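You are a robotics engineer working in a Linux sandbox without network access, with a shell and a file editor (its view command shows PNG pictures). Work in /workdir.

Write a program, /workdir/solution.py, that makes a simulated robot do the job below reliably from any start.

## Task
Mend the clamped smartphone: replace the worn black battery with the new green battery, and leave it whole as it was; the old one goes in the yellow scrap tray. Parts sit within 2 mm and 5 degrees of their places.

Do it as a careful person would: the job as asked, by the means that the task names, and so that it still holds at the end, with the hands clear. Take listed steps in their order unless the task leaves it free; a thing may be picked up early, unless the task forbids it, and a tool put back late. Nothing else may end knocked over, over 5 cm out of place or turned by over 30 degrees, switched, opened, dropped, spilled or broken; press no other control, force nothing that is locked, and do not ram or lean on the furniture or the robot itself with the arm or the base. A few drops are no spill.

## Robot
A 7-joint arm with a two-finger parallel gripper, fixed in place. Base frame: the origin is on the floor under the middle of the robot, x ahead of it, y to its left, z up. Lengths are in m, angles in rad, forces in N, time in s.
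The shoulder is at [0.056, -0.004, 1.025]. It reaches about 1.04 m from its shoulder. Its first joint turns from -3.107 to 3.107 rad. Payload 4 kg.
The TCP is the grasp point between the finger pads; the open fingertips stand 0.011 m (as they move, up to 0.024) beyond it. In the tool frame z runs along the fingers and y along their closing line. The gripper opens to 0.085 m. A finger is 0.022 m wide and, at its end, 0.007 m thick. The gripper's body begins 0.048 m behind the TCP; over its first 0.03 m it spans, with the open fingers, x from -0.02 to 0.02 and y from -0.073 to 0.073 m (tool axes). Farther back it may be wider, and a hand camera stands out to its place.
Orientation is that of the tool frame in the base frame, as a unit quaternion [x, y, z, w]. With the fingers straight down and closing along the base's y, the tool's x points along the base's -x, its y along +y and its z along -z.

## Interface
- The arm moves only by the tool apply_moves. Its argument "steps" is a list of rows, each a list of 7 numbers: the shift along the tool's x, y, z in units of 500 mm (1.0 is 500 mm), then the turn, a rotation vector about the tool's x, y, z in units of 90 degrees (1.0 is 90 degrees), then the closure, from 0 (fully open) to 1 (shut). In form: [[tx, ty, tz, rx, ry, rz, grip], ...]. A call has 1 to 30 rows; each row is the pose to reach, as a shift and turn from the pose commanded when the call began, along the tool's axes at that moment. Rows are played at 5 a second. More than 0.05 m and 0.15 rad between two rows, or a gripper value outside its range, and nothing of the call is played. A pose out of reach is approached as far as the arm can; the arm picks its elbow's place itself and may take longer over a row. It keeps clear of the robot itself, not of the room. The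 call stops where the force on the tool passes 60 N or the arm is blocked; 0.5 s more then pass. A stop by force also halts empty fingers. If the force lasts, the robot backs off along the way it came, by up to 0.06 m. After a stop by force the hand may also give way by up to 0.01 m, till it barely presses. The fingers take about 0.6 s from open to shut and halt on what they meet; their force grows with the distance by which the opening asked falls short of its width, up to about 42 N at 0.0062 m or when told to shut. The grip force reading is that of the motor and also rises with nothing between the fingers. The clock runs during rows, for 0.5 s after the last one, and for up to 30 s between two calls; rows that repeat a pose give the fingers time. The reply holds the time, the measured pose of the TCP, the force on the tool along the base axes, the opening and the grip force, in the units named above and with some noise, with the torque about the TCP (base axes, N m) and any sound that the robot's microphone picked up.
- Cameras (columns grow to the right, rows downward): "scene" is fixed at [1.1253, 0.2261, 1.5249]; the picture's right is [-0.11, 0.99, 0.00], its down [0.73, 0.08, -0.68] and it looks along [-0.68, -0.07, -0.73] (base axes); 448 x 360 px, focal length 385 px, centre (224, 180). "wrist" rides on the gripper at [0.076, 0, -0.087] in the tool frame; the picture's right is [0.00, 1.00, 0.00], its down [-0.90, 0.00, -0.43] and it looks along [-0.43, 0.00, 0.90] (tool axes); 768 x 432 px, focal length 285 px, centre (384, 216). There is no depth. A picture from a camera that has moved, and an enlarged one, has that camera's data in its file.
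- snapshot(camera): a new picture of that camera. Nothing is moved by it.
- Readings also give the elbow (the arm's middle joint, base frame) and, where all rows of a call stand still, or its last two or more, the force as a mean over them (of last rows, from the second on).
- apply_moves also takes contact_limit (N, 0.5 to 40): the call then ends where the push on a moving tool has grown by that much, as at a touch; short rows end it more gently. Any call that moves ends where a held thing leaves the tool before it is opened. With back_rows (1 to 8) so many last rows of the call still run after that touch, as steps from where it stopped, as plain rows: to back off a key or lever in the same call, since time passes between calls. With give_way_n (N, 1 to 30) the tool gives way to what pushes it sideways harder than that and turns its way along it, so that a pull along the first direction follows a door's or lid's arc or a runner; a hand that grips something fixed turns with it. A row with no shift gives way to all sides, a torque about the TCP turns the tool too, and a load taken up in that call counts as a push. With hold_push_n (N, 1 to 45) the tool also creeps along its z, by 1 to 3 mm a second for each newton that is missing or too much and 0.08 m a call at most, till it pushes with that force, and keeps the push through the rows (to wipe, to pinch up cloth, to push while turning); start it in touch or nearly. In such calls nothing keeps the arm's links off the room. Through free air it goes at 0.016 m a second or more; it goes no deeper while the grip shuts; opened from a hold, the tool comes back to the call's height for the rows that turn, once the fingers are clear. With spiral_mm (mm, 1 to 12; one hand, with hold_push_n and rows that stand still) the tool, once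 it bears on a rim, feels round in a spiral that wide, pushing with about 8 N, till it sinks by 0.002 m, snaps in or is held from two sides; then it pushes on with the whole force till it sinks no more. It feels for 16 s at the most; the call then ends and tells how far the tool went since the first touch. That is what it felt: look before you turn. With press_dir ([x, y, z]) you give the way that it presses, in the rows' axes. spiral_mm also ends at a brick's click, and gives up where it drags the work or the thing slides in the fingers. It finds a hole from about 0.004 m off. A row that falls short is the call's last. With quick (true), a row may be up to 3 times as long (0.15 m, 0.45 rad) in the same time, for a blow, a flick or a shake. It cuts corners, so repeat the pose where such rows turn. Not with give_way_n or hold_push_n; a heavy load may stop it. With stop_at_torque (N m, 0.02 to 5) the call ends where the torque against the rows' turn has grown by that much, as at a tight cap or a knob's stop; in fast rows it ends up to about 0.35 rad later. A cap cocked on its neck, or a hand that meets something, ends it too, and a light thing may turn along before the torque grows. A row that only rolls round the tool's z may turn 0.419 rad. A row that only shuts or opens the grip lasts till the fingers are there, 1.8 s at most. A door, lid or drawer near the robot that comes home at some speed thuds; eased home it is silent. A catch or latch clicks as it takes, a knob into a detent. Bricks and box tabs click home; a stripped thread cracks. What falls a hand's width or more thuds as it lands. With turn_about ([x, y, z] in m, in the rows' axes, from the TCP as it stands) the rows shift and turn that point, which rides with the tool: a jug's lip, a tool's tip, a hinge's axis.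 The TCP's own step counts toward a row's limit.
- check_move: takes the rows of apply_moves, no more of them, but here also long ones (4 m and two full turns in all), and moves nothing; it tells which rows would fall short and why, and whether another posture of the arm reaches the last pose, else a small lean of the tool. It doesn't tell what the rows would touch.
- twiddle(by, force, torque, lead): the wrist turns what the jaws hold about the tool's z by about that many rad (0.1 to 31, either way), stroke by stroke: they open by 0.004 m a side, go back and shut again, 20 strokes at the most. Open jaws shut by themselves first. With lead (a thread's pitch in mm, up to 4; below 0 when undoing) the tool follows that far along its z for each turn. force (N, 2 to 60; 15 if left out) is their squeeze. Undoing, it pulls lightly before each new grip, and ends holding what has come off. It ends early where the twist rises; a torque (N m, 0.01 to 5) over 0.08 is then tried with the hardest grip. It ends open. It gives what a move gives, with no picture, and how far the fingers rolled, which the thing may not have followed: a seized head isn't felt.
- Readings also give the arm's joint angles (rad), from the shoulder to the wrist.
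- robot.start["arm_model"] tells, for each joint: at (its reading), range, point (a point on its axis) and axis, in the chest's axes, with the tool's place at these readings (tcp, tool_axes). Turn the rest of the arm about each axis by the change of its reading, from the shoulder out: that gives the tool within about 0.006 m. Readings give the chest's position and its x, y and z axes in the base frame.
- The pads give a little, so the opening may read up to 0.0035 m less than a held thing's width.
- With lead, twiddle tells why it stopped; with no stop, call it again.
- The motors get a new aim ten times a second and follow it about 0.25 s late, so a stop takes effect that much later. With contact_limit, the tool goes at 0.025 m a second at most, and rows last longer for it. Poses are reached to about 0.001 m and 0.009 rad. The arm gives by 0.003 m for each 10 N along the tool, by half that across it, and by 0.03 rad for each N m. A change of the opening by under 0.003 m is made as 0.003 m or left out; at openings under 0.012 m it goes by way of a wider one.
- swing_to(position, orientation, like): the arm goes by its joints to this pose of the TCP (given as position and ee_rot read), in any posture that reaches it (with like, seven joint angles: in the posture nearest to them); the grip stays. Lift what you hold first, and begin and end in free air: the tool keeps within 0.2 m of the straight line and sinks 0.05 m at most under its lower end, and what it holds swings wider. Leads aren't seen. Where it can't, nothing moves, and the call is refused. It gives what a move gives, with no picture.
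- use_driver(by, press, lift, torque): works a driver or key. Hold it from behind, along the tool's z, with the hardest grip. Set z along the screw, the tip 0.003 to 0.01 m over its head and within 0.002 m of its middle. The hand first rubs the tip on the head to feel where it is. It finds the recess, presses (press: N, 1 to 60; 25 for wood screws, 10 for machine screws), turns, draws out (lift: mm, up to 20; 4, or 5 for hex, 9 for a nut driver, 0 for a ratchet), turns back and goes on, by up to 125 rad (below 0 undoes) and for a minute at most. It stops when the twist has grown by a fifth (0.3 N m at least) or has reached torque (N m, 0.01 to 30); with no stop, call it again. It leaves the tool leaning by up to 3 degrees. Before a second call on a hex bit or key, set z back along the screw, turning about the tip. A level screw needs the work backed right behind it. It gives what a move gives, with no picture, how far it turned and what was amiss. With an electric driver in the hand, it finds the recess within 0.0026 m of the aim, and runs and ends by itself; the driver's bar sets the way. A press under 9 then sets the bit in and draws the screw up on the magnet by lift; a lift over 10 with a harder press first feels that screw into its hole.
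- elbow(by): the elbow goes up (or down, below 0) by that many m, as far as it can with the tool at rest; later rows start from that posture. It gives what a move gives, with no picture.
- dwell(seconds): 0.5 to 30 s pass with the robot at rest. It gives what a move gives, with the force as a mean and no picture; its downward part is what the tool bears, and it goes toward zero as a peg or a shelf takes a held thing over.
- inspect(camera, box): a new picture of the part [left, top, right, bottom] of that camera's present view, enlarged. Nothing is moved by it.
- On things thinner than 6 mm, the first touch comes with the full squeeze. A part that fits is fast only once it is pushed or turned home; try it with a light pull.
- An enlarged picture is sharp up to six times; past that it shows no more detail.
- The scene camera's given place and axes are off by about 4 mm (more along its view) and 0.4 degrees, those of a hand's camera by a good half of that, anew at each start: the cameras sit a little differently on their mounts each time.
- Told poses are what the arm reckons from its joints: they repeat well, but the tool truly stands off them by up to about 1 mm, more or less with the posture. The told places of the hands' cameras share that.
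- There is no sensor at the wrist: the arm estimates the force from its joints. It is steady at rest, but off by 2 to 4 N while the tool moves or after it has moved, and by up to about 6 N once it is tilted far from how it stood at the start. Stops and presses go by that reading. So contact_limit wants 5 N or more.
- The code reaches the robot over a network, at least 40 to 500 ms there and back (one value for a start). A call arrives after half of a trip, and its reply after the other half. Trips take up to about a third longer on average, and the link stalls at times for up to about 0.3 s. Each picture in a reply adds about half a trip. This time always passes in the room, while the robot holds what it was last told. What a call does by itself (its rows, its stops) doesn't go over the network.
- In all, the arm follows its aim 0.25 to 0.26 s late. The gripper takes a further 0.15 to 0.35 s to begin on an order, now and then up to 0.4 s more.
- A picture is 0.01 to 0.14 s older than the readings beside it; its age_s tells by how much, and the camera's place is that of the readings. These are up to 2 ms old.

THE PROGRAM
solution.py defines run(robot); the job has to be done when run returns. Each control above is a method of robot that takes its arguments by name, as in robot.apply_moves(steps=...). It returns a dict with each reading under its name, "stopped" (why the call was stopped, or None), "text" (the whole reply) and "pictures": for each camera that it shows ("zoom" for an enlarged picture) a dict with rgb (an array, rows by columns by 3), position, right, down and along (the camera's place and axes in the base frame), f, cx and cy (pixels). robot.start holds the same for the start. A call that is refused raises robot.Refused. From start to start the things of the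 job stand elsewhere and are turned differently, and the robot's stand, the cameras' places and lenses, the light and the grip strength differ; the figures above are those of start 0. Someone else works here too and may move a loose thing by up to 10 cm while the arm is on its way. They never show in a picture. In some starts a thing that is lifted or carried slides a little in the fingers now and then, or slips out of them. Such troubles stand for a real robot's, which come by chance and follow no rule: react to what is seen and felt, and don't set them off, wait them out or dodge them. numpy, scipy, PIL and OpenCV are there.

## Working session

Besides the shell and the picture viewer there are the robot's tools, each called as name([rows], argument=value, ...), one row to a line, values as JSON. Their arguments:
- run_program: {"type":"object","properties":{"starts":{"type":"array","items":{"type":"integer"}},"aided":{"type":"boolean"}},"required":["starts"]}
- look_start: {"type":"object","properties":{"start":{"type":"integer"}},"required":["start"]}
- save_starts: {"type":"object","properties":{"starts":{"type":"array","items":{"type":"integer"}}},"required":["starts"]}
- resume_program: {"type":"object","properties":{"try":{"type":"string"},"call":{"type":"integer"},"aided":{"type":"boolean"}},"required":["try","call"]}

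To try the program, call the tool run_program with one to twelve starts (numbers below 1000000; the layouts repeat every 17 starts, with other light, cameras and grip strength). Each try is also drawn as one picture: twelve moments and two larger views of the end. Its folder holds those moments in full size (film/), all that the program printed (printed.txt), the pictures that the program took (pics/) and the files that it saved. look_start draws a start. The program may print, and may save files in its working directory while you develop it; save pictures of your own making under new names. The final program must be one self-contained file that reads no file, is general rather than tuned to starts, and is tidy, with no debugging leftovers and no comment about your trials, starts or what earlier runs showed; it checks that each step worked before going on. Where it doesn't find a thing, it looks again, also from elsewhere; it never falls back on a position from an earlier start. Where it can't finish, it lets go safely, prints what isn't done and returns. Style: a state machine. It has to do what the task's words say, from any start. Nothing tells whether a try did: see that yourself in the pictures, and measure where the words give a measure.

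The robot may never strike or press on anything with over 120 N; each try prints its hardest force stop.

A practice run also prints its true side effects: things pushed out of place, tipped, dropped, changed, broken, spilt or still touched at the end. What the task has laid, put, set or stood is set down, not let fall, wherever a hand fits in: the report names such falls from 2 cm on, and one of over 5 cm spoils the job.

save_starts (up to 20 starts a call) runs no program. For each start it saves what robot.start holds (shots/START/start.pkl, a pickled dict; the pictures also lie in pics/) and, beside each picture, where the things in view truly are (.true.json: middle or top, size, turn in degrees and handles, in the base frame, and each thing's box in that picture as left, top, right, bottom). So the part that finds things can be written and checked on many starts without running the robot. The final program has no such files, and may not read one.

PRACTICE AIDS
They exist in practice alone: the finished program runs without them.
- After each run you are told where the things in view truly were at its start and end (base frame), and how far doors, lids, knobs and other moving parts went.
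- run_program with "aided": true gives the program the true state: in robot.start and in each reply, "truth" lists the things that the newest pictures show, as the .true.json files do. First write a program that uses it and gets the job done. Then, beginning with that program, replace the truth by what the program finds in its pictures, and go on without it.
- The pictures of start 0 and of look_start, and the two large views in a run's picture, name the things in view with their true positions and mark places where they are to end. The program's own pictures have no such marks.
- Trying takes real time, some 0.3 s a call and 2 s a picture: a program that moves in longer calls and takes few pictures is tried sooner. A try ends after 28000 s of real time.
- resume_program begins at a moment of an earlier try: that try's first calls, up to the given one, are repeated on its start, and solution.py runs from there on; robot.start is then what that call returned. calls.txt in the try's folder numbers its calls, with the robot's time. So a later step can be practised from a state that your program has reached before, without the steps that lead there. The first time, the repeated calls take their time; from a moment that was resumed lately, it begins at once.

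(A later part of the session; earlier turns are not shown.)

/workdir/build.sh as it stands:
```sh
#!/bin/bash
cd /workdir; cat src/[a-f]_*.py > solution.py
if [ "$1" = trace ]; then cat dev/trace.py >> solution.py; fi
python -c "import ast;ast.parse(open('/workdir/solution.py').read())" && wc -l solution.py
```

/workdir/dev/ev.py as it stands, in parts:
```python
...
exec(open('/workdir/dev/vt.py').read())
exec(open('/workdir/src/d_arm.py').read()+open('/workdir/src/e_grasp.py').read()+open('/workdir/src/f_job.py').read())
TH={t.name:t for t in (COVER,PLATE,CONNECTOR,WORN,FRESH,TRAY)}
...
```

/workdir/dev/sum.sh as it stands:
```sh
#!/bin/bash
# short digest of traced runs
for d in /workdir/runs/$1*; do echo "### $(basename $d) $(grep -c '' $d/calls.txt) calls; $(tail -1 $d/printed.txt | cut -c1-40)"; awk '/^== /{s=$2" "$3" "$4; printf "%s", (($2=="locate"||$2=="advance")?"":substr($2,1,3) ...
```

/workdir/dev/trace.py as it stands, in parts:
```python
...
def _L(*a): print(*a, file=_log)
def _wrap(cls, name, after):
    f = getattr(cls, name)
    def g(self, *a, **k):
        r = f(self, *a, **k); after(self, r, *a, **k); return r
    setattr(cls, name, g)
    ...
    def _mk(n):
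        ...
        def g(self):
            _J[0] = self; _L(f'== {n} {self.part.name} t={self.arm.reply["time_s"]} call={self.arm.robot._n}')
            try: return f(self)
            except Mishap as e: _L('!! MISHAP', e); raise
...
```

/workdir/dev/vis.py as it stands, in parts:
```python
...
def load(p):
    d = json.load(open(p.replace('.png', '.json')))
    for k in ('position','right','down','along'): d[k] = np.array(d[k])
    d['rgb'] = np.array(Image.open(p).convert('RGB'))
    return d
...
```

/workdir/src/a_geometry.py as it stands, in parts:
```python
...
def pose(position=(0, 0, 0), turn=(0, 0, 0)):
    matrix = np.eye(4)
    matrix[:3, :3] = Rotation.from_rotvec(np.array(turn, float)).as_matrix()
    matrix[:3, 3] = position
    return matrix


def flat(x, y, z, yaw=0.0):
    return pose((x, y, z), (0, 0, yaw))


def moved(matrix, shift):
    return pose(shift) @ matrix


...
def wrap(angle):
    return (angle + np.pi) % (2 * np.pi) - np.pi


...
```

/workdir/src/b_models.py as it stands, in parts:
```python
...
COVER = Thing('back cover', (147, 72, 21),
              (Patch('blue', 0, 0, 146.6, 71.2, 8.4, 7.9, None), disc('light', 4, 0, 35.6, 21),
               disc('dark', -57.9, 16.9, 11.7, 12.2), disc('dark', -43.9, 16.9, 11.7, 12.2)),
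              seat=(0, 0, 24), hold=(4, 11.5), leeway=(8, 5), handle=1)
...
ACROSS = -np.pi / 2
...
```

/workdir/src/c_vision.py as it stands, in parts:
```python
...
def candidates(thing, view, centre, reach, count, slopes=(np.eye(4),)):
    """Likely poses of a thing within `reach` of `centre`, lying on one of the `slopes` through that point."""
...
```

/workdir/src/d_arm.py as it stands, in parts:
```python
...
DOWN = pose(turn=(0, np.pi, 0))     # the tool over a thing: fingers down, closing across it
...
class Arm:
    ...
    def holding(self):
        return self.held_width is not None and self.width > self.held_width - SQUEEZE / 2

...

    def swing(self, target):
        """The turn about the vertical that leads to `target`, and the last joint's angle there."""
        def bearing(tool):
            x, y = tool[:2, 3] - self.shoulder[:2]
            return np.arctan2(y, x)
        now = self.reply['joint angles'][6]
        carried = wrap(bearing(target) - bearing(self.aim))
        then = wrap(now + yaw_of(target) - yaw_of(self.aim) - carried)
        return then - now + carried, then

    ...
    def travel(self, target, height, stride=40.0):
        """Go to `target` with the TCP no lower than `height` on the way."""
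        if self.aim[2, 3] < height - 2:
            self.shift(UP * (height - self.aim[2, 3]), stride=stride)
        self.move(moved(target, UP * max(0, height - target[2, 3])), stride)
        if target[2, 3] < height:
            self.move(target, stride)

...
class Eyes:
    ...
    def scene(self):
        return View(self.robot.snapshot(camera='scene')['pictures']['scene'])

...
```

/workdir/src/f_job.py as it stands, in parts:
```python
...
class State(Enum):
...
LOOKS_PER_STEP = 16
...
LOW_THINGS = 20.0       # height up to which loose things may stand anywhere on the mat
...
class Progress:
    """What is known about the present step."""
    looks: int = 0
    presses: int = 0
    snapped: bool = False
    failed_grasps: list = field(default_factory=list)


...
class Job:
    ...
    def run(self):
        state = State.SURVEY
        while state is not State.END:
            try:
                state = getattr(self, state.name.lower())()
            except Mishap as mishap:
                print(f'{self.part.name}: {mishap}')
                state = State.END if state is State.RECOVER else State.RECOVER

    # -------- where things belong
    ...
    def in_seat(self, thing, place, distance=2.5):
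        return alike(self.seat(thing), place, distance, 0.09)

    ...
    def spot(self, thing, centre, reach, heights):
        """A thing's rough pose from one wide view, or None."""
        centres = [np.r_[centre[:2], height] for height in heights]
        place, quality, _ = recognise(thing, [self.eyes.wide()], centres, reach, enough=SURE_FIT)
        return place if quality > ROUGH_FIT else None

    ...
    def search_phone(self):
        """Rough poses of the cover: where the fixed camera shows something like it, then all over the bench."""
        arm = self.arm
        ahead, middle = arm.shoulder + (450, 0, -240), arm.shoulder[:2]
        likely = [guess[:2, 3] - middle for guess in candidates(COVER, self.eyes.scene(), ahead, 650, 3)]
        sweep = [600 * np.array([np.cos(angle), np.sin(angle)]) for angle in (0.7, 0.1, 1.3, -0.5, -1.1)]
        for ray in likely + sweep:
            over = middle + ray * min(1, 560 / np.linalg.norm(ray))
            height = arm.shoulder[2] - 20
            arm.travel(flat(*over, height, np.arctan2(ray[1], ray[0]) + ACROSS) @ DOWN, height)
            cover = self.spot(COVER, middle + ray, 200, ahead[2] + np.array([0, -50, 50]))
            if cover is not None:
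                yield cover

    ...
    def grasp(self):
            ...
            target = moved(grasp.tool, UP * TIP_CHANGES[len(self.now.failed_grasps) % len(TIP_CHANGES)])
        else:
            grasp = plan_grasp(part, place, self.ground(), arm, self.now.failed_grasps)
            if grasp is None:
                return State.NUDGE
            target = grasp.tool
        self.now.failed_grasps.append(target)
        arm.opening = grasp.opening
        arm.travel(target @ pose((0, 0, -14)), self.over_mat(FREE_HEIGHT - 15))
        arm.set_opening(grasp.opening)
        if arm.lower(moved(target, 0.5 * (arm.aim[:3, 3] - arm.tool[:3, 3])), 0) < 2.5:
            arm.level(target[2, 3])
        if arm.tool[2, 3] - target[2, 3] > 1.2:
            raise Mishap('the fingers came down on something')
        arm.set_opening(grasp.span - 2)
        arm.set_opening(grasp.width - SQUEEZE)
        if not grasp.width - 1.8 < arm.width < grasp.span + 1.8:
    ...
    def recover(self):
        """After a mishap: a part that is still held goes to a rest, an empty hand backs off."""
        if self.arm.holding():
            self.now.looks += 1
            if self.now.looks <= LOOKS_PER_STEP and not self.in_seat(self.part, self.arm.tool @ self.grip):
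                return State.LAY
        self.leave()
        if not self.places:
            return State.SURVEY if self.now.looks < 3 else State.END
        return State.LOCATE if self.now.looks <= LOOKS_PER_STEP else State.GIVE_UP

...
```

save_starts(starts=[240,241,242,243,244,245,246,247,248,249,250,251,252,253,254,255,256,257,258,259])

```text
shots/240: start.pkl, pics/000_scene.true.json, pics/000_wrist.true.json
shots/241: start.pkl, pics/000_scene.true.json, pics/000_wrist.true.json
shots/242: start.pkl, pics/000_scene.true.json, pics/000_wrist.true.json
shots/243: start.pkl, pics/000_scene.true.json, pics/000_wrist.true.json
shots/244: start.pkl, pics/000_scene.true.json, pics/000_wrist.true.json
shots/245: start.pkl, pics/000_scene.true.json, pics/000_wrist.true.json
shots/246: start.pkl, pics/000_scene.true.json, pics/000_wrist.true.json
shots/247: start.pkl, pics/000_scene.true.json, pics/000_wrist.true.json
shots/248: start.pkl, pics/000_scene.true.json, pics/000_wrist.true.json
shots/249: start.pkl, pics/000_scene.true.json, pics/000_wrist.true.json
shots/250: start.pkl, pics/000_scene.true.json, pics/000_wrist.true.json
shots/251: start.pkl, pics/000_scene.true.json, pics/000_wrist.true.json
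shots/252: start.pkl, pics/000_scene.true.json, pics/000_wrist.true.json
shots/253: start.pkl, pics/000_scene.true.json, pics/000_wrist.true.json
shots/254: start.pkl, pics/000_scene.true.json, pics/000_wrist.true.json
shots/255: start.pkl, pics/000_scene.true.json, pics/000_wrist.true.json
shots/256: start.pkl, pics/000_scene.true.json, pics/000_wrist.true.json
shots/257: start.pkl, pics/000_scene.true.json, pics/000_wrist.true.json
shots/258: start.pkl, pics/000_scene.true.json, pics/000_wrist.true.json
shots/259: start.pkl, pics/000_scene.true.json, pics/000_wrist.true.json
```

```bash
cd /workdir; python - <<'E'
import pickle,glob,numpy as np
np.set_printoptions(suppress=True,linewidth=150)
for n in range(200,260):
    s=pickle.load(open(f'shots/{n}/start.pkl','rb')); q=np.array(s['joint angles'])
    if abs(q[2])>0.3 or q[6]<1.3 or q[1]<0.05: print(n,n%17,np.round(q,2),np.round(s['position'],2),np.round(s['elbow'],2))
P=np.array([pickle.load(open(f'shots/{n}/start.pkl','rb'))['position'] for n in range(200,260)]); print(P.min(0),P.max(0))
E
```

```text
201 14 [-0.03  0.21  0.34  1.42 -0.07  1.52 -2.78] [ 0.45 -0.11  1.11] [ 0.15 -0.01  1.44]
204 0 [ 0.13  0.28 -0.57  1.42  0.15  1.49  2.44] [0.41 0.22 1.1 ] [0.17 0.01 1.43]
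209 5 [-0.09  0.32 -0.65  1.61  0.2   1.28  2.55] [0.43 0.16 1.03] [ 0.19 -0.02  1.43]
212 8 [ 0.02  0.28 -0.63  1.53  0.17  1.38  2.48] [0.41 0.19 1.06] [ 0.17 -0.    1.43]
213 9 [ 0.26  0.15  0.58  1.5  -0.08  1.52 -2.82] [ 0.43 -0.08  1.11] [0.12 0.01 1.44]
214 10 [ 0.37  0.28 -0.35  1.67  0.1   1.21  2.4 ] [0.38 0.24 1.01] [0.17 0.04 1.43]
215 11 [-0.13  0.46 -0.79  1.21  0.32  1.6   2.54] [0.49 0.15 1.11] [ 0.24 -0.03  1.4 ]
217 13 [ 0.41  0.22 -0.33  1.46  0.07  1.48  2.41] [0.37 0.25 1.1 ] [0.14 0.03 1.44]
218 14 [-2.36 -0.66 -1.33  1.51 -0.65  1.76 -2.2 ] [ 0.43 -0.05  1.1 ] [0.24 0.19 1.35]
219 15 [-0.08  0.33 -0.67  1.63  0.21  1.26  2.51] [0.43 0.16 1.02] [ 0.19 -0.02  1.42]
225 4 [-0.72  0.44 -1.45  1.47  0.44  1.61  2.44] [0.42 0.09 1.11] [ 0.18 -0.12  1.41]
226 5 [ 2.21 -0.7   1.39  1.45  0.71  1.78  2.44] [ 0.46 -0.01  1.11] [ 0.23 -0.21  1.35]
229 8 [ 0.    0.24 -0.65  1.69  0.15  1.27  2.46] [0.38 0.19 1.03] [ 0.15 -0.01  1.43]
230 9 [ 0.22  0.21  0.47  1.47 -0.1   1.48 -2.89] [ 0.46 -0.06  1.1 ] [0.15 0.01 1.44]
231 10 [ 0.34  0.46 -0.36  1.3   0.16  1.42  2.45] [0.47 0.26 1.05] [0.23 0.06 1.4 ]
233 12 [-0.34  0.4  -1.07  1.52  0.36  1.43  2.4 ] [0.43 0.15 1.06] [ 0.21 -0.06  1.41]
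235 14 [ 0.27  0.48 -0.43  1.28  0.2   1.42  2.45] [0.48 0.25 1.04] [0.25 0.05 1.4 ]
236 15 [-0.26  0.49 -0.88  1.43  0.38  1.4   2.51] [0.49 0.13 1.04] [ 0.25 -0.06  1.4 ]
238 0 [ 2.09 -0.78  1.4   1.6   0.77  1.67  2.48] [ 0.46 -0.05  1.06] [ 0.21 -0.25  1.33]
242 4 [ 0.02  0.28 -0.59  1.51  0.16  1.39  2.52] [0.42 0.18 1.07] [ 0.18 -0.    1.43]
243 5 [-0.48  0.43 -1.12  1.55  0.39  1.41  2.47] [0.45 0.11 1.05] [ 0.21 -0.09  1.41]
245 7 [ 2.2  -0.74  1.37  1.49  0.74  1.77  2.42] [ 0.46 -0.01  1.1 ] [ 0.23 -0.22  1.34]
247 9 [-0.02  0.32 -0.66  1.6   0.2   1.29  2.47] [0.42 0.18 1.03] [ 0.19 -0.01  1.42]
248 10 [-0.46  0.38 -1.1   1.36  0.34  1.6   2.54] [0.45 0.11 1.12] [ 0.19 -0.07  1.42]
249 11 [ 0.22  0.48 -0.49  1.22  0.22  1.49  2.46] [0.49 0.24 1.07] [0.25 0.04 1.4 ]
252 14 [-0.56  0.61 -0.95  1.37  0.49  1.4   2.76] [ 0.54 -0.01  1.01] [ 0.26 -0.13  1.37]
255 0 [-0.02  0.3  -0.63  1.57  0.18  1.32  2.51] [0.42 0.18 1.04] [ 0.18 -0.01  1.43]
257 2 [-0.84  0.65 -1.58  1.45  0.65  1.67  2.47] [0.46 0.   1.09] [ 0.22 -0.19  1.36]
259 4 [-0.64  0.43 -1.12  1.58  0.39  1.37  2.62] [0.46 0.05 1.04] [ 0.19 -0.11  1.41]
[ 0.0467 -0.114   1.01  ] [0.5433 0.457  1.1181]
```

```bash
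cd /workdir; for r in 107 108 110; do echo "#### $r"; grep -m1 -n "slipped" -B12 -A12 runs/030_start$r/trace.txt | grep -v "fit " | cut -c1-150; done
```

```text
#### 107
201-  held True part (29.0 -0.1 28.9 | -0.0 0.1 0.0) offset [-0.18 -0.47  0.3 ] [-0.1 -0.2 -0.2]
202-== lift coil plate t=122.1 call=89
203-    mv (28.9 -0.6 46.6 | 0.0 -0.1 0.2) e [ 0.3 -0.2 -5.8] F [  1   2 -10] w 56.0 gf 32
204-    mv (28.9 -0.6 46.6 | 0.0 -0.1 0.2) e [  0.3  -0.2 -11.8] F [  4   4 -19] w 56.0 gf 32
205-    mv (28.6 -0.4 64.0 | 0.0 -0.1 0.2) e [ 0.  -0.  -0.3] F [-1  1 -1] w 56.0 gf 33 heard: pop
206-      TRUE charging coil plate (30.1 -0.5 46.9 | 0.0 -0.0 0.1) tilt 0
209-  held True part (28.8 -0.1 45.9 | 0.0 -0.1 0.1) offset [-0.16 -0.24  0.55] [-0.  -0.  -0.1]
210-== lay coil plate t=128.6 call=94
211-    mv (-121.7 -17.9 61.4 | 0.2 -0.1 -46.9) e [0. 0. 0.] F [0 0 0] w 47.2 gf 0 stopped in row 7: the held thing left the tool; the commanded pose 
212:!! MISHAP it slipped out of the fingers
213-== recover coil plate t=131.2 call=95
214-    mv (-121.5 -17.4 61.2 | -0.0 -0.0 -46.9) e [ 0.1  0.4 -0.2] F [-2  0  0] w 54.0 gf 0
215-    mv (-121.5 -17.9 91.4 | 0.2 -0.1 -46.9) e [0.1 0.  0. ] F [-2  1  0] w 54.0 gf 0
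216-== locate coil plate t=134.2 call=97
217-    mv (-121.4 -17.9 95.0 | -0.0 -0.0 -46.9) e [ 0.2 -0.1 -0. ] F [-1  0 -2] w 54.0 gf 0
218-    mv (-121.6 -67.7 95.5 | 0.4 0.0 -0.1) e [-0.2  0.   0.3] F [-2  1  0] w 85.1 gf 0
219-      TRUE charging coil plate (-100.0 -29.0 -0.1 | 0.0 -0.0 -48.9) tilt 27
220-    mv (-120.7 -17.7 94.7 | -0.6 0.1 -0.2) e [ 0.4  0.1 -0.2] F [-2  1 -1] w 85.1 gf 0
#### 108
126-  held True part (29.1 0.0 28.9 | -0.0 0.0 0.1) offset [-0.57  0.19  0.1 ] [-0.  -0.   0.1]
127-== lift coil plate t=112.5 call=90
128-    mv (28.5 0.2 46.4 | 0.0 -0.0 -0.1) e [-0.4  0.3 -6.3] F [ 0  6 -6] w 56.0 gf 31
129-    mv (29.2 -0.3 58.2 | 0.0 -0.1 -0.1) e [ 0.2 -0.1 -0.4] F [-1  1  0] w 56.0 gf 31 heard: pop
130-      TRUE charging coil plate (30.2 0.3 40.9 | 0.0 0.0 -0.0) tilt 0
133-  held True part (29.8 -0.2 40.6 | 0.0 0.2 0.0) offset [-0.79 -0.1   0.11] [ 0.  -0.2  0.1]
134-== lay coil plate t=117.0 call=94
135-    mv (-261.2 -33.8 57.8 | 0.1 -0.2 -90.0) e [0. 0. 0.] F [-2  0  0] w 47.2 gf 0 stopped in row 13: the held thing left the tool; the commanded p
136:!! MISHAP it slipped out of the fingers
137-== recover coil plate t=120.7 call=95
138-    mv (-261.2 -34.0 57.7 | 0.0 -0.1 -90.0) e [-0.  -0.1 -0.1] F [-2  0  1] w 54.0 gf 0
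139-    mv (-260.9 -34.0 88.3 | 0.0 -0.1 -90.0) e [ 0.2 -0.1  0.4] F [-2  2  0] w 54.0 gf 0
140-== locate coil plate t=123.2 call=97
141-    mv (-261.1 -34.2 94.9 | 0.0 -0.1 -90.0) e [ 0.  -0.4 -0.1] F [-1  1  1] w 54.0 gf 0
142-    mv (-261.1 -84.7 95.5 | 0.0 -0.0 -0.1) e [-0.  -0.1  0.3] F [-1  1  1] w 85.2 gf 0
143-      TRUE charging coil plate (-234.3 -32.1 4.9 | 0.0 0.0 -76.0) tilt 6
144-    mv (-261.4 -34.8 94.8 | -0.2 0.2 -0.2) e [-0.2 -0.2 -0.2] F [-2  2 -2] w 85.2 gf 0
#### 110
172-  held True part (29.1 -0.0 28.9 | -0.0 0.0 0.1) offset [-0.47  0.24  0.61] [-0.2 -0.4  0.1]
173-== lift coil plate t=114.4 call=88
174-    mv (28.6 0.2 46.9 | 0.2 -0.4 -0.1) e [-0.1  0.  -5.3] F [ 3  3 -7] w 56.1 gf 41
175-    mv (28.5 -0.4 57.5 | 0.1 -0.5 -0.1) e [-0.2 -0.4 -0.5] F [-1  1 -2] w 56.1 gf 41 heard: pop
176-      TRUE charging coil plate (29.0 0.0 40.9 | 0.0 0.0 -0.0) tilt 0
179-  held True part (29.0 -0.6 40.5 | -0.1 0.1 0.0) offset [-0.33  0.37  0.46] [-0.3 -0.5  0.1]
180-== lay coil plate t=119.1 call=92
181-    mv (-261.5 -34.8 58.9 | -0.0 -0.6 -90.4) e [0. 0. 0.] F [0 0 0] w 45.2 gf 0 stopped in row 13: the held thing left the tool; the commanded pos
182:!! MISHAP it slipped out of the fingers
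183-== recover coil plate t=122.9 call=93
184-    mv (-261.5 -34.8 58.7 | -0.0 -0.6 -90.5) e [ 0.   0.  -0.2] F [0 0 0] w 52.4 gf 0
185-    mv (-261.6 -34.5 89.3 | 0.1 -0.5 -90.5) e [-0.1  0.2  0.3] F [0 0 0] w 52.4 gf 0
186-== locate coil plate t=125.3 call=95
187-    mv (-261.5 -34.8 95.1 | 0.1 -0.5 -90.5) e [-0.  -0.2  0.1] F [0 0 0] w 52.4 gf 0
188-    mv (-262.0 -85.3 95.0 | 0.0 -0.1 0.2) e [-0.1 -0.2 -0. ] F [ 0  0 -1] w 85.3 gf 0
189-      TRUE charging coil plate (-239.7 -33.8 4.9 | 0.0 0.0 -85.0) tilt 6
190-    mv (-261.8 -35.4 94.9 | -0.1 -0.0 -0.1) e [ 0.  -0.2 -0.1] F [0 0 1] w 85.3 gf 0
```

```bash
cd /workdir; for r in 102 107; do echo "#### $r"; grep -m1 -n "came down" -B16 -A1 runs/030_start$r/trace.txt | grep -v "fit " | cut -c1-150; done;  grep -m1 -n "did not close" -B12 -A1 runs/030_start102/trace.txt | grep -v "fit " | cut -c1-150; grep "^  push\|^  plan\|measured new" runs/030_start102/trace.txt runs/030_start111/trace.txt | grep -v "plan None" | cut -c1-170
```

```text
#### 102
364-  measured new battery (140.4 18.6 6.4 | 17.1 0.0 -2.3)
365-== grasp new battery t=222.0 call=209
366-  plan ('(140.2 14.0 27.6 | 11.4 -0.2 -2.3)', 43.75, np.float64(51.75), np.float64(3.27)) 1.4s
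367-    mv (140.2 11.1 80.5 | 11.3 -0.3 -2.1) e [ 0.1 -0.1  0.3] F [ 0 -2  0] w 52.5 gf 0
368-    mv (140.5 11.3 41.6 | 11.4 -0.1 -2.6) e [0.4 0.  0.2] F [ 0 -1  0] w 52.5 gf 0
369-    mv (140.2 11.0 41.1 | 11.3 -0.0 -2.6) e [ 0.1 -0.3 -0.3] F [ 0 -1 -1] w 52.5 gf 0
370-    mv (140.1 14.4 31.1 | 11.4 -0.1 -2.6) e [-0.1  0.8  0.2] F [ 0 -2  0] w 52.5 gf 0 stopped in row 7: the force on the tool changed by as much a
371-    mv (140.3 14.5 30.9 | 11.3 -0.2 -2.6) e [0.2 0.3 3.1] F [-1 -3  5] w 52.5 gf 0
372-  lowered gap 3.14
373:!! MISHAP the fingers came down on something
374-== recover new battery t=229.7 call=214
#### 107
442-== advance worn battery t=296.7 call=224
443-== locate new battery t=296.7 call=224
444-    mv (141.2 -89.0 94.8 | -0.1 -0.1 0.1) e [ 0.4 -0.  -0.5] F [-1  1  0] w 85.1 gf 0
445-    mv (141.6 -39.1 95.8 | -0.1 -0.1 0.1) e [ 0.6 -0.1  0.2] F [-2  0 -1] w 85.1 gf 0
449-  measured new battery (140.5 -39.3 5.6 | -14.7 0.1 -1.0)
450-== grasp new battery t=305.0 call=230
451-  plan ('(140.6 -35.8 26.5 | -8.9 0.1 -0.9)', 43.75, np.float64(51.75), np.float64(3.76)) 1.7s
452-    mv (140.8 -33.3 80.5 | -8.8 0.3 -1.2) e [0.2 0.2 0.3] F [-1  0  0] w 52.4 gf 0
453-    mv (140.8 -32.9 41.9 | -8.7 0.2 -1.2) e [0.2 0.7 1.5] F [-2 -1  0] w 52.4 gf 0
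454-    mv (140.3 -33.6 40.3 | -8.9 0.0 -1.2) e [-0.3  0.  -0.1] F [-2  1 -1] w 52.4 gf 0
455-    mv (141.0 -34.4 29.9 | -8.8 -0.1 -1.2) e [ 0.3  0.8 -0.1] F [0 1 4] w 52.4 gf 0 stopped in row 7: the force on the tool changed by as much as 
456-    mv (141.0 -34.6 29.6 | -8.5 -0.1 -1.2) e [0.2 1.2 3. ] F [0 1 5] w 52.4 gf 0
457-  lowered gap 3.03
458:!! MISHAP the fingers came down on something
459-== recover new battery t=313.7 call=235
215-  measured connector (-20.9 -0.1 26.9 | -0.0 0.0 0.1)
216-== grasp connector t=127.4 call=114
217-    mv (-24.0 0.1 79.9 | 0.3 -0.0 -0.1) e [-0.1  0.2 -0.1] F [ 0 -2  0] w 32.5 gf 0
218-    mv (-23.7 0.2 65.3 | 0.3 -0.0 -0.1) e [ 0.2  0.2 -0.1] F [-1 -1  0] w 32.5 gf 0
219-    mv (-23.9 0.5 65.5 | 0.3 -0.0 -0.1) e [-0.1  0.5  0.1] F [-1  0  0] w 32.5 gf 0
220-    mv (-24.4 -0.1 50.6 | 0.1 0.0 -0.1) e [-0.5  0.2 -0.7] F [ 0 -1  1] w 32.5 gf 0
221-  lowered gap -0.72
222-    mv (-24.2 0.1 51.8 | 0.3 -0.0 -0.1) e [-0.3  0.4 -0.1] F [-1 -1  1] w 32.5 gf 0
223-    mv (-24.2 0.1 51.6 | 0.3 -0.0 -0.1) e [-0.3  0.4 -0. ] F [-1 -1  1] w 32.5 gf 0
224-    mv (-24.1 0.2 50.6 | 0.3 -0.0 -0.1) e [-0.2  0.5 -1. ] F [ 0 -1  1] w 26.4 gf 24
225-    mv (-24.1 0.2 50.7 | 0.1 0.0 -0.1) e [-0.2  0.5 -0.9] F [ 0 -1  1] w 26.4 gf 41
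226:!! MISHAP the fingers did not close on it
227-== recover connector t=138.3 call=122
runs/030_start102/trace.txt:  measured new battery (140.4 18.6 6.5 | 17.1 0.1 -2.3)
runs/030_start102/trace.txt:  measured new battery (140.4 18.6 6.4 | 17.1 0.0 -2.3)
runs/030_start102/trace.txt:  plan ('(140.2 14.0 27.6 | 11.4 -0.2 -2.3)', 43.75, np.float64(51.75), np.float64(3.27)) 1.4s
runs/030_start102/trace.txt:  measured new battery (155.9 -7.9 -0.2 | -0.1 0.0 2.5)
runs/030_start102/trace.txt:  plan ('(155.8 -5.8 26.8 | 9.5 0.2 2.5)', 43.75, np.float64(51.75), np.float64(3.85)) 0.9s
runs/030_start102/trace.txt:  push ('(159.1 -81.1 11.2 | -0.0 -0.0 -177.5)', 84, np.float64(3.73), array([-0.3,  7.5,  0. ]))
runs/030_start102/trace.txt:  measured new battery (155.2 -3.4 -0.2 | -0.1 0.0 1.4)
runs/030_start102/trace.txt:  plan ('(124.6 -4.1 22.1 | 0.0 -0.0 8.3)', 43.75, np.float64(54.719646551486626), np.float64(3.3)) 2.2s
runs/030_start102/trace.txt:  push ('(200.5 -2.3 25.7 | -0.0 -0.0 -88.6)', 0, np.float64(3.18), array([-7.5, -0.2,  0. ]))
runs/030_start102/trace.txt:  measured new battery (152.4 -3.4 -0.1 | -0.1 -0.0 1.5)
runs/030_start102/trace.txt:  plan ('(127.7 -4.0 22.1 | 0.0 -0.0 15.2)', 43.75, np.float64(58.424732739248995), np.float64(2.56)) 1.2s
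runs/030_start102/trace.txt:  measured new battery (164.8 -58.9 7.0 | -0.1 -0.2 0.3)
runs/030_start102/trace.txt:  plan ('(164.8 -58.9 29.3 | 0.0 -0.0 0.3)', 43.75, np.float64(51.75), np.float64(4.39)) 0.2s
runs/030_start102/trace.txt:  measured new battery (17.6 0.1 24.1 | -0.0 -0.0 0.0)
runs/030_start102/trace.txt:  plan ('(-52.3 -16.6 53.1 | -0.0 -0.0 -0.2)', 24, np.float64(32.0), np.float64(4.3)) 0.3s
runs/030_start102/trace.txt:  plan ('(-261.9 -35.1 24.1 | -0.0 -0.0 -90.1)', 55.8, np.float64(63.8), np.float64(4.4)) 0.3s
runs/030_start102/trace.txt:  plan ('(-179.5 -14.3 33.8 | -0.0 -0.0 -90.0)', 35.6, np.float64(43.6), np.float64(4.39)) 0.0s
runs/030_start111/trace.txt:  measured new battery (150.4 -16.5 -0.3 | -0.0 0.0 13.9)
runs/030_start111/trace.txt:  measured new battery (150.1 -16.6 -0.1 | -0.0 -0.1 13.9)
runs/030_start111/trace.txt:  plan ('(122.7 -23.4 22.1 | 0.0 -0.0 0.2)', 43.75, np.float64(58.424732739248995), np.float64(2.82)) 1.3s
runs/030_start111/trace.txt:  push ('(194.1 -5.7 24.6 | -0.0 -0.0 -76.1)', 0, np.float64(2.88), array([-7.3, -1.8,  0. ]))
runs/030_start111/trace.txt:  measured new battery (146.7 -17.5 -0.3 | -0.0 0.0 14.0)
runs/030_start111/trace.txt:  plan ('(122.8 -23.5 22.1 | 0.0 -0.0 0.2)', 43.75, np.float64(58.424732739248995), np.float64(2.45)) 1.2s
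runs/030_start111/trace.txt:  measured new battery (165.4 -59.3 6.8 | -0.2 -0.0 -0.4)
runs/030_start111/trace.txt:  plan ('(165.4 -59.3 29.1 | -0.0 -0.0 -0.4)', 43.75, np.float64(51.75), np.float64(4.39)) 0.2s
runs/030_start111/trace.txt:  measured new battery (17.5 0.3 23.8 | 0.1 0.0 0.0)
runs/030_start111/trace.txt:  plan ('(-52.7 -16.0 53.1 | 0.0 -0.0 0.1)', 24, np.float64(32.0), np.float64(4.3)) 0.3s
runs/030_start111/trace.txt:  plan ('(-262.3 -34.4 24.1 | -0.0 -0.0 -90.3)', 55.8, np.float64(63.8), np.float64(4.39)) 0.2s
runs/030_start111/trace.txt:  plan ('(-179.8 -13.8 33.9 | -0.0 -0.0 -89.6)', 35.6, np.float64(43.6), np.float64(4.39)) 0.0s
```

```bash
cd /workdir; for r in 102 107; do echo "#### $r"; grep -n "TRUE new\|measured new\|^== .*new bat\|MISHAP" runs/030_start$r/trace.txt | head -16| cut -c1-150; done; sed -n 205,245p runs/030_start102/trace.txt | grep -v "fit " | cut -c1-140 | tail -22
```

```text
#### 102
3:      TRUE new green battery (532.0 321.0 762.0 | 0.0 0.0 -47.0) tilt 17
63:  measured new battery (140.4 18.6 6.5 | 17.1 0.1 -2.3)
226:!! MISHAP the fingers did not close on it
352:== locate new battery t=216.6 call=203
364:  measured new battery (140.4 18.6 6.4 | 17.1 0.0 -2.3)
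365:== grasp new battery t=222.0 call=209
373:!! MISHAP the fingers came down on something
374:== recover new battery t=229.7 call=214
376:== locate new battery t=231.1 call=215
379:      TRUE new green battery (155.2 -8.4 -0.3 | 0.0 0.0 2.9) tilt 0
410:  measured new battery (155.9 -7.9 -0.2 | -0.1 0.0 2.5)
416:== grasp new battery t=248.6 call=234
418:== nudge new battery t=248.6 call=234
430:== locate new battery t=266.1 call=242
434:      TRUE new green battery (154.5 -3.5 -0.3 | 0.0 0.0 0.9) tilt 0
439:  measured new battery (155.2 -3.4 -0.2 | -0.1 0.0 1.4)
#### 107
3:      TRUE new green battery (563.0 280.0 762.0 | 0.0 0.0 -46.0) tilt 14
86:  measured new battery (140.7 -39.0 5.5 | -14.8 -0.0 -1.0)
212:!! MISHAP it slipped out of the fingers
443:== locate new battery t=296.7 call=224
449:  measured new battery (140.5 -39.3 5.6 | -14.7 0.1 -1.0)
450:== grasp new battery t=305.0 call=230
458:!! MISHAP the fingers came down on something
459:== recover new battery t=313.7 call=235
461:== locate new battery t=315.3 call=236
464:      TRUE new green battery (171.5 -31.4 -0.1 | 0.0 -0.0 -3.9) tilt 11
479:  measured new battery (170.9 -31.9 4.7 | -10.8 -0.4 -4.4)
491:== grasp new battery t=334.8 call=255
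500:== lift new battery t=345.7 call=261
502:      TRUE new green battery (171.5 -31.4 6.9 | 0.0 -0.0 -2.9) tilt 9
506:== insert new battery t=348.6 call=264
509:!! MISHAP it slipped out of the fingers
  lowered gap -0.72
    mv (-24.2 0.1 51.8 | 0.3 -0.0 -0.1) e [-0.3  0.4 -0.1] F [-1 -1  1] w 32.5 gf 0
    mv (-24.2 0.1 51.6 | 0.3 -0.0 -0.1) e [-0.3  0.4 -0. ] F [-1 -1  1] w 32.5 gf 0
    mv (-24.1 0.2 50.6 | 0.3 -0.0 -0.1) e [-0.2  0.5 -1. ] F [ 0 -1  1] w 26.4 gf 24
    mv (-24.1 0.2 50.7 | 0.1 0.0 -0.1) e [-0.2  0.5 -0.9] F [ 0 -1  1] w 26.4 gf 41
!! MISHAP the fingers did not close on it
== recover connector t=138.3 call=122
    mv (-24.1 0.0 50.6 | 0.1 0.0 -0.1) e [-0.2  0.4 -1. ] F [0 0 0] w 33.1 gf 0
    mv (-24.0 -0.6 81.4 | 0.3 -0.0 -0.1) e [-0.1 -0.2 -0.1] F [-1  0  1] w 33.1 gf 0
== locate connector t=141.6 call=124
    mv (-24.5 -0.1 95.0 | 0.3 -0.0 -0.1) e [-0.6  0.3 -0. ] F [ 0 -2  0] w 33.1 gf 0
    mv (-21.2 -50.0 116.2 | 0.2 0.1 -0.1) e [-0.2  0.  -0.5] F [ 0 -1  0] w 85.3 gf 0
    mv (-20.8 0.2 116.8 | -0.1 -0.0 -0.1) e [ 0.1  0.2 -0.1] F [ 0 -1  0] w 85.3 gf 0
  measured connector (-21.0 -0.4 27.0 | -0.0 0.0 0.1)
== grasp connector t=146.7 call=131
    mv (-23.7 -0.7 79.9 | -0.1 -0.0 -0.1) e [ 0.2 -0.4 -0.1] F [-1 -1  0] w 32.5 gf 0
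    mv (-23.9 -0.2 64.6 | -0.2 -0.1 -0.1) e [ 0.   0.1 -0.3] F [ 0 -1  1] w 32.5 gf 0
    mv (-24.2 -0.3 65.1 | -0.1 -0.0 -0.1) e [-0.2  0.1  0.2] F [ 0 -1  1] w 32.5 gf 0
    mv (-23.9 -0.3 50.7 | -0.2 -0.1 -0.1) e [ 0.   0.1 -0.1] F [ 0 -1  1] w 32.5 gf 0
  lowered gap -0.07
    mv (-23.9 -0.1 52.0 | 0.1 0.0 -0.1) e [-0.1  0.3  1.2] F [ 0 -2  3] w 24.1 gf 20
    mv (-23.9 -0.1 52.0 | 0.3 -0.0 -0.1) e [-0.1  0.3  1.2] F [ 0 -1  3] w 24.1 gf 40
```

```bash
cd /workdir; python - <<'E'
def sub(f,a,b):
    s=open(f).read(); assert s.count(a)==1,(f,a,s.count(a)); open(f,'w').write(s.replace(a,b))
sub('src/d_arm.py','''    def swing(self, target):
        """The turn about the vertical that leads to `target`, and the last joint's angle there."""
        def bearing(tool):
            x, y = tool[:2, 3] - self.shoulder[:2]
            return np.arctan2(y, x)
        now = self.reply['joint angles'][6]
        carried = wrap(bearing(target) - bearing(self.aim))
''','''    def bearing(self, tool):
        x, y = tool[:2, 3] - self.shoulder[:2]
        return np.arctan2(y, x)

    def facing(self, bearing, distance, height):
        """A pose round the shoulder, fingers down, with the hand camera on its right."""
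        return moved(flat(0, 0, height, bearing) @ flat(distance, 0, 0, ACROSS) @ DOWN, self.shoulder)

    def straighten(self):
        """Take the posture in which every joint has room both ways: elbow up, over the line to the hand."""
        bearing = float(self.bearing(self.aim))
        for distance in (400, 480, 330):
            target = self.facing(bearing, distance, 70)
            try:
                self.reply = self.robot.swing_to(position=(target[:3, 3] / 1000).tolist(),
                                                 orientation=Rotation.from_matrix(target[:3, :3]).as_quat().tolist(),
                                                 like=[bearing, 0.3, 0.0, 1.4, 0.0, 1.4, np.pi / 2])
            except self.robot.Refused:
                continue
            self.aim = self.tool
            return

    def swing(self, target):
        """The turn about the vertical that leads to `target`, and the last joint's angle there."""
        now = self.reply['joint angles'][6]
        carried = wrap(self.bearing(target) - self.bearing(self.aim))
''')
sub('src/f_job.py','''        ahead, middle = arm.shoulder + (450, 0, -240), arm.shoulder[:2]
        likely = [guess[:2, 3] - middle for guess in candidates(COVER, self.eyes.scene(), ahead, 650, 3)]
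        sweep = [600 * np.array([np.cos(angle), np.sin(angle)]) for angle in (0.7, 0.1, 1.3, -0.5, -1.1)]
        for ray in likely + sweep:
            over = middle + ray * min(1, 560 / np.linalg.norm(ray))
            height = arm.shoulder[2] - 20
            arm.travel(flat(*over, height, np.arctan2(ray[1], ray[0]) + ACROSS) @ DOWN, height)
            cover = self.spot(COVER, middle + ray, 200, ahead[2] + np.array([0, -50, 50]))
''','''        ahead = arm.shoulder + (450, 0, -240)
        likely = candidates(COVER, self.eyes.scene(), ahead, 650, 3)
        sweep = [arm.facing(bearing, 600, 0) for bearing in (0.7, 0.1, 1.3, -0.5, -1.1)]
        arm.straighten()
        for place in likely + sweep:
            tool = arm.facing(arm.bearing(place), min(560, np.linalg.norm(place[:2, 3] - arm.shoulder[:2])), -20)
            arm.travel(tool, tool[2, 3])
            cover = self.spot(COVER, place[:3, 3], 200, ahead[2] + np.array([0, -50, 50]))
''')
sub('src/f_job.py','''                state = State.END if state is State.RECOVER else State.RECOVER
''','''                self.now.mishaps += 1
                state = State.RECOVER if self.now.mishaps < 2 * LOOKS_PER_STEP else State.END
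''')
sub('src/f_job.py','''    looks: int = 0
''','''    looks: int = 0
    mishaps: int = 0
''')
sub('src/f_job.py','''        if self.arm.holding():
            self.now.looks += 1
            if self.now.looks <= LOOKS_PER_STEP and not self.in_seat(self.part, self.arm.tool @ self.grip):
                return State.LAY
''','''        carrying = self.arm.holding() and not self.in_seat(self.part, self.arm.tool @ self.grip)
        if carrying and self.now.mishaps < LOOKS_PER_STEP:
            return State.LAY
''')
sub('src/f_job.py','''target @ pose((0, 0, -14)), self''','''target @ pose((0, 0, -LOW_THINGS)), self''')
s=open('dev/trace.py').read()
s=s.replace('''call={self.arm.robot._n}')''','''call={self.arm.robot._n}', *([np.round(self.arm.reply['joint angles'], 1)] if n in ('locate', 'survey') else []))''')
s+='''_wrap(Arm, 'straighten', lambda self, r: _L('  straightened', np.round(self.reply['joint angles'], 2), np.round(self.tool[:3, 3]), self.reply['time_s'], self.reply['stopped']))
'''
open('dev/trace.py','w').write(s)
E
./build.sh trace
```

```text
1366 solution.py
```

run_program(starts=[100,218,238,257], aided=true)

```text
start 100: the program ran to its end; ended at 634 s after 416 calls; force stops 0; side effects: none; picture: runs/035_start100/film.png
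truly, at the start (base frame, m): new green battery middle [0.653, 0.352, 0.768], turned -54.0 degrees; phone back cover middle [0.562, 0.478, 0.797], turned -45.0 degrees; yellow scrap tray top [0.736, 0.273, 0.766], turned -39.0 degrees
truly, at the end (base frame, m): phone back cover middle [0.562, 0.478, 0.797], turned -45.0 degrees; worn black battery middle [0.736, 0.273, 0.768], turned -38.0 degrees; yellow scrap tray top [0.736, 0.273, 0.766], turned -39.0 degrees; scrap tray middle [0.736, 0.273, 0.772], turned -39.0 degrees; phone leaflet middle [0.909, 0.134, 0.829], turned -45.0 degrees; screen cloth middle [1.026, 0.316, 0.761], its own corners [[0.918, 0.314, 0.761], [1.025, 0.212, 0.761], [1.129, 0.316, 0.761], [1.022, 0.418, 0.761]], 100% lying open; UV lamp start key middle [1.015, 0.468, 0.842], slid to -0.0 (shut 0.0, open 0.001); battery tester switch middle [0.825, 0.613, 0.786], turned to -14.0 degrees (shut -14.0, open 14.0); water bottle cap middle [1.114, 0.202, 0.927], turned -45.0 degrees; water bottle middle [1.114, 0.202, 0.846], turned -45.0 degrees; UV lamp drawer middle [1.015, 0.57, 0.78], slid to 0.0 (shut 0.0, open 0.165)
truly, parts that move: tester charge key slides from 0 (shut) to 1 (open) mm: -0 at the start, -0 to -0 on the way, -0 at the end; battery tester switch turns from -14 (shut) to 14 (open) degrees: -14 at the start, -14 to -14 on the way, -14 at the end; warming plate dial turns from 0 (shut) to 180 (open) degrees: 0 at the start, 0 to 0 on the way, 0 at the end; tester contact lid turns from 0 (shut) to 105 (open) degrees: -0 at the start, -0 to -0 on the way, -0 at the end; UV lamp start key slides from 0 (shut) to 1 (open) mm: -0 at the start, -0 to -0 on the way, -0 at the end; UV lamp drawer slides from 0 (shut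) to 165 (open) mm: 0 at the start, 0 to 0 on the way, 0 at the end; bit case lid turns from 0 (shut) to 120 (open) degrees: -0 at the start, -0 to -0 on the way, -0 at the end
Done: the new battery is in, the phone is whole, the worn battery is in the scrap tray.

start 218: the program ran to its end; ended at 444 s after 368 calls; force stops 0; side effects: none; picture: runs/035_start218/film.png
truly, at the start (base frame, m): new green battery middle [0.583, 0.237, 0.771], turned -49.0 degrees; phone back cover middle [0.527, 0.371, 0.797], turned -45.0 degrees; yellow scrap tray top [0.714, 0.175, 0.766], turned -49.0 degrees
truly, at the end (base frame, m): phone back cover middle [0.527, 0.371, 0.797], turned -45.0 degrees; worn black battery middle [0.714, 0.176, 0.768], turned -49.0 degrees; yellow scrap tray top [0.714, 0.175, 0.766], turned -49.0 degrees; scrap tray middle [0.714, 0.175, 0.772], turned -49.0 degrees; phone leaflet middle [0.87, 0.027, 0.829], turned -43.0 degrees; screen cloth middle [0.99, 0.21, 0.761], its own corners [[0.883, 0.208, 0.761], [0.99, 0.106, 0.761], [1.094, 0.21, 0.761], [0.987, 0.312, 0.761]], 100% lying open; water bottle cap middle [1.078, 0.096, 0.927], turned -45.0 degrees; water bottle middle [1.078, 0.096, 0.846], turned -45.0 degrees; UV lamp drawer middle [0.98, 0.464, 0.78], slid to 0.0 (shut 0.0, open 0.165)
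truly, parts that move: tester charge key slides from 0 (shut) to 1 (open) mm: -0 at the start, -0 to -0 on the way, -0 at the end; battery tester switch turns from -14 (shut) to 14 (open) degrees: -14 at the start, -14 to -14 on the way, -14 at the end; UV lamp drawer slides from 0 (shut) to 165 (open) mm: 0 at the start, 0 to 0 on the way, 0 at the end
Done: the new battery is in, the phone is whole, the worn battery is in the scrap tray.

start 238: the program ran to its end; ended at 568 s after 485 calls; force stops 0; side effects: none; picture: runs/035_start238/film.png
truly, at the start (base frame, m): new green battery middle [0.532, 0.321, 0.771], turned -47.0 degrees; phone back cover middle [0.421, 0.407, 0.797], turned -45.0 degrees; yellow scrap tray top [0.594, 0.211, 0.766], turned -45.0 degrees; scrap tray middle [0.594, 0.211, 0.772], turned -45.0 degrees; phone leaflet middle [0.767, 0.063, 0.829], turned -45.0 degrees
truly, at the end (base frame, m): phone back cover middle [0.421, 0.407, 0.797], turned -45.0 degrees; worn black battery middle [0.595, 0.212, 0.768], turned -45.0 degrees; yellow scrap tray top [0.594, 0.211, 0.766], turned -45.0 degrees; scrap tray middle [0.594, 0.211, 0.772], turned -45.0 degrees; phone leaflet middle [0.767, 0.063, 0.829], turned -45.0 degrees; screen cloth middle [0.884, 0.245, 0.761], its own corners [[0.777, 0.243, 0.761], [0.884, 0.141, 0.761], [0.988, 0.246, 0.761], [0.881, 0.347, 0.761]], 100% lying open; water bottle cap middle [0.972, 0.131, 0.927], turned -45.0 degrees; water bottle middle [0.972, 0.131, 0.846], turned -45.0 degrees; UV lamp drawer middle [0.873, 0.499, 0.78], slid to 0.0 (shut 0.0, open 0.165); UV curing lamp middle [0.898, 0.524, 0.812], turned -45.0 degrees
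truly, parts that move: battery tester switch turns from -14 (shut) to 14 (open) degrees: -14 at the start, -14 to -14 on the way, -14 at the end; warming plate dial turns from 0 (shut) to 180 (open) degrees: 0 at the start, 0 to 0 on the way, 0 at the end; tester contact lid turns from 0 (shut) to 105 (open) degrees: -0 at the start, -0 to -0 on the way, -0 at the end; tester charge key slides from 0 (shut) to 1 (open) mm: -0 at the start, -0 to -0 on the way, -0 at the end; warming plate switch turns from -14 (shut) to 14 (open) degrees: -14 at the start, -14 to -14 on the way, -14 at the end; UV lamp drawer slides from 0 (shut) to 165 (open) mm: 0 at the start, 0 to 0 on the way, 0 at the end; UV lamp start key slides from 0 (shut) to 1 (open) mm: -0 at the start, -0 to -0 on the way, -0 at the end; bit case lid turns from 0 (shut) to 120 (open) degrees: -0 at the start, -0 to -0 on the way, -0 at the end
new battery: the fingers came down on something
Done: the new battery is in, the phone is whole, the worn battery is in the scrap tray.

start 257: the program ran to its end; ended at 472 s after 410 calls; force stops 0; side effects: none; picture: runs/035_start257/film.png
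truly, at the start (base frame, m): new green battery middle [0.674, 0.343, 0.771], turned -44.0 degrees; phone back cover middle [0.527, 0.442, 0.797], turned -45.0 degrees; yellow scrap tray top [0.715, 0.239, 0.766], turned -45.0 degrees
truly, at the end (base frame, m): phone back cover middle [0.527, 0.442, 0.797], turned -45.0 degrees; worn black battery middle [0.714, 0.24, 0.768], turned -45.0 degrees; yellow scrap tray top [0.715, 0.239, 0.766], turned -45.0 degrees; scrap tray middle [0.715, 0.239, 0.772], turned -45.0 degrees; phone leaflet middle [0.868, 0.095, 0.829], turned -44.0 degrees; screen cloth middle [0.99, 0.28, 0.761], its own corners [[0.883, 0.279, 0.761], [0.99, 0.177, 0.761], [1.094, 0.281, 0.761], [0.987, 0.383, 0.761]], 100% lying open; water bottle cap middle [1.078, 0.167, 0.927], turned -45.0 degrees; battery tester switch middle [0.79, 0.578, 0.786], turned to -14.0 degrees (shut -14.0, open 14.0); water bottle middle [1.078, 0.167, 0.846], turned -45.0 degrees; UV lamp drawer middle [0.98, 0.535, 0.78], slid to 0.0 (shut 0.0, open 0.165); UV curing lamp middle [1.004, 0.559, 0.812], turned -45.0 degrees
truly, parts that move: tester charge key slides from 0 (shut) to 1 (open) mm: -0 at the start, -0 to -0 on the way, -0 at the end; battery tester switch turns from -14 (shut) to 14 (open) degrees: -14 at the start, -14 to -14 on the way, -14 at the end; UV lamp drawer slides from 0 (shut) to 165 (open) mm: 0 at the start, 0 to 0 on the way, 0 at the end; UV lamp start key slides from 0 (shut) to 1 (open) mm: -0 at the start, -0 to -0 on the way, -0 at the end
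worn battery: it slipped out of the fingers
Done: the new battery is in, the phone is whole, the worn battery is in the scrap tray.
```

```bash
cd /workdir; dev/sum.sh 035; grep -h straightened runs/035*/trace.txt; grep -h "== locate" runs/035_start100/trace.txt | sed 's/.*call=//' | tr '\n' ' '; echo; grep -n "TRUE new\|measured new\|^== .*new bat\|MISHAP" runs/035_start238/trace.txt | head -12| cut -c1-150
```

```text
### 035_start100 416 calls; Done: the new battery is in, the phone i
surbc ASIDE grawb lifwb laywb granb lifnb laynb granb lifnb insnb prenb CLOSE 
### 035_start218 368 calls; Done: the new battery is in, the phone i
surbc ASIDE grawb lifwb laywb granb lifnb insnb prenb CLOSE 
### 035_start238 485 calls; Done: the new battery is in, the phone i
surbc ASIDE grawb lifwb laywb granb [the fingers came down on something] recnb granb nudnb granb nudnb granb nudnb granb lifnb laynb granb lifnb insnb prenb CLOSE 
### 035_start257 410 calls; Done: the new battery is in, the phone i
surbc ASIDE grawb lifwb laywb [it slipped out of the fingers] recwb {miss worn} grawb lifwb laywb granb lifnb insnb prenb CLOSE 
  straightened [-0.13  0.22 -0.07  1.45  0.02  1.47  1.55] [ 463.  -33. 1094.] 8.5 None
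  straightened [-0.22  0.2  -0.08  1.47  0.01  1.47  1.55] [ 452.  -58. 1095.] 12.8 None
  straightened [-0.14  0.22  0.    1.45 -0.    1.47  1.57] [ 461.  -54. 1095.] 7.8 None
  straightened [-0.02  0.2  -0.04  1.48  0.    1.47  1.57] [ 456.    4. 1095.] 6.0 None
24 [ 0.7  1.2 -0.4  0.5  0.4  1.5  1.5] 68 [ 1.   1.2 -0.1  0.6  0.1  1.4 -0.3] 75 [ 0.9  1.2 -0.4  0.4  0.3  1.5  1.2] 102 [ 1.1  1.2 -0.1  0.5  0.1  1.4 -0.4] 109 [ 1.1  1.2 -0.3  0.4  0.3  1.5  1.1] 138 [ 0.7  1.1 -0.4  0.7  0.3  1.4  1.4] 145 [ 0.7  1.1 -0.4  0.7  0.3  1.4  1.4] 178 [ 0.3  1.3 -0.4  0.3  0.3  1.5  2. ] 191 [ 0.3  1.2 -0.3  0.4  0.3  1.6  1.9] 215 [ 0.3  1.1 -0.4  0.9  0.3  1.2  1.7] 259 [ 0.7  1.2 -0.3  0.6  0.3  1.4  1.5] 266 [ 0.7  1.1 -0.3  0.5  0.3  1.5  1.5] 299 [ 0.7  1.2 -0.3  0.6  0.3  1.4  1.5] 306 [ 0.7  1.1 -0.3  0.5  0.3  1.5  1.5] 347 [ 0.6  1.2 -0.4  0.6  0.3  1.4  1.5] 354 [ 0.6  1.2 -0.4  0.5  0.3  1.5  1.6] 396 [ 0.7  1.2 -0.4  0.6  0.3  1.5  1.5] 403 [ 0.7  1.1 -0.4  0.5  0.3  1.5  1.5] 
4:      TRUE new green battery (532.0 321.0 762.0 | 0.0 0.0 -47.0) tilt 17
64:  measured new battery (140.3 18.5 6.4 | 17.2 -0.1 -2.3)
327:== locate new battery t=216.7 call=187 [ 0.2  0.8 -0.4  1.3  0.4  1.1  1.7]
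339:  measured new battery (140.3 18.6 6.4 | 17.2 -0.2 -2.3)
340:== grasp new battery t=222.3 call=193
348:!! MISHAP the fingers came down on something
349:== recover new battery t=232.2 call=198
351:== locate new battery t=233.6 call=199 [ 0.3  0.8 -0.5  1.6  0.5  0.7  1.4]
354:      TRUE new green battery (164.3 -23.0 -0.3 | 0.0 0.0 -0.1) tilt 0
378:  measured new battery (164.8 -23.7 -0.7 | -0.5 -0.4 -0.1)
390:== grasp new battery t=251.6 call=218
392:== nudge new battery t=251.6 call=218
```

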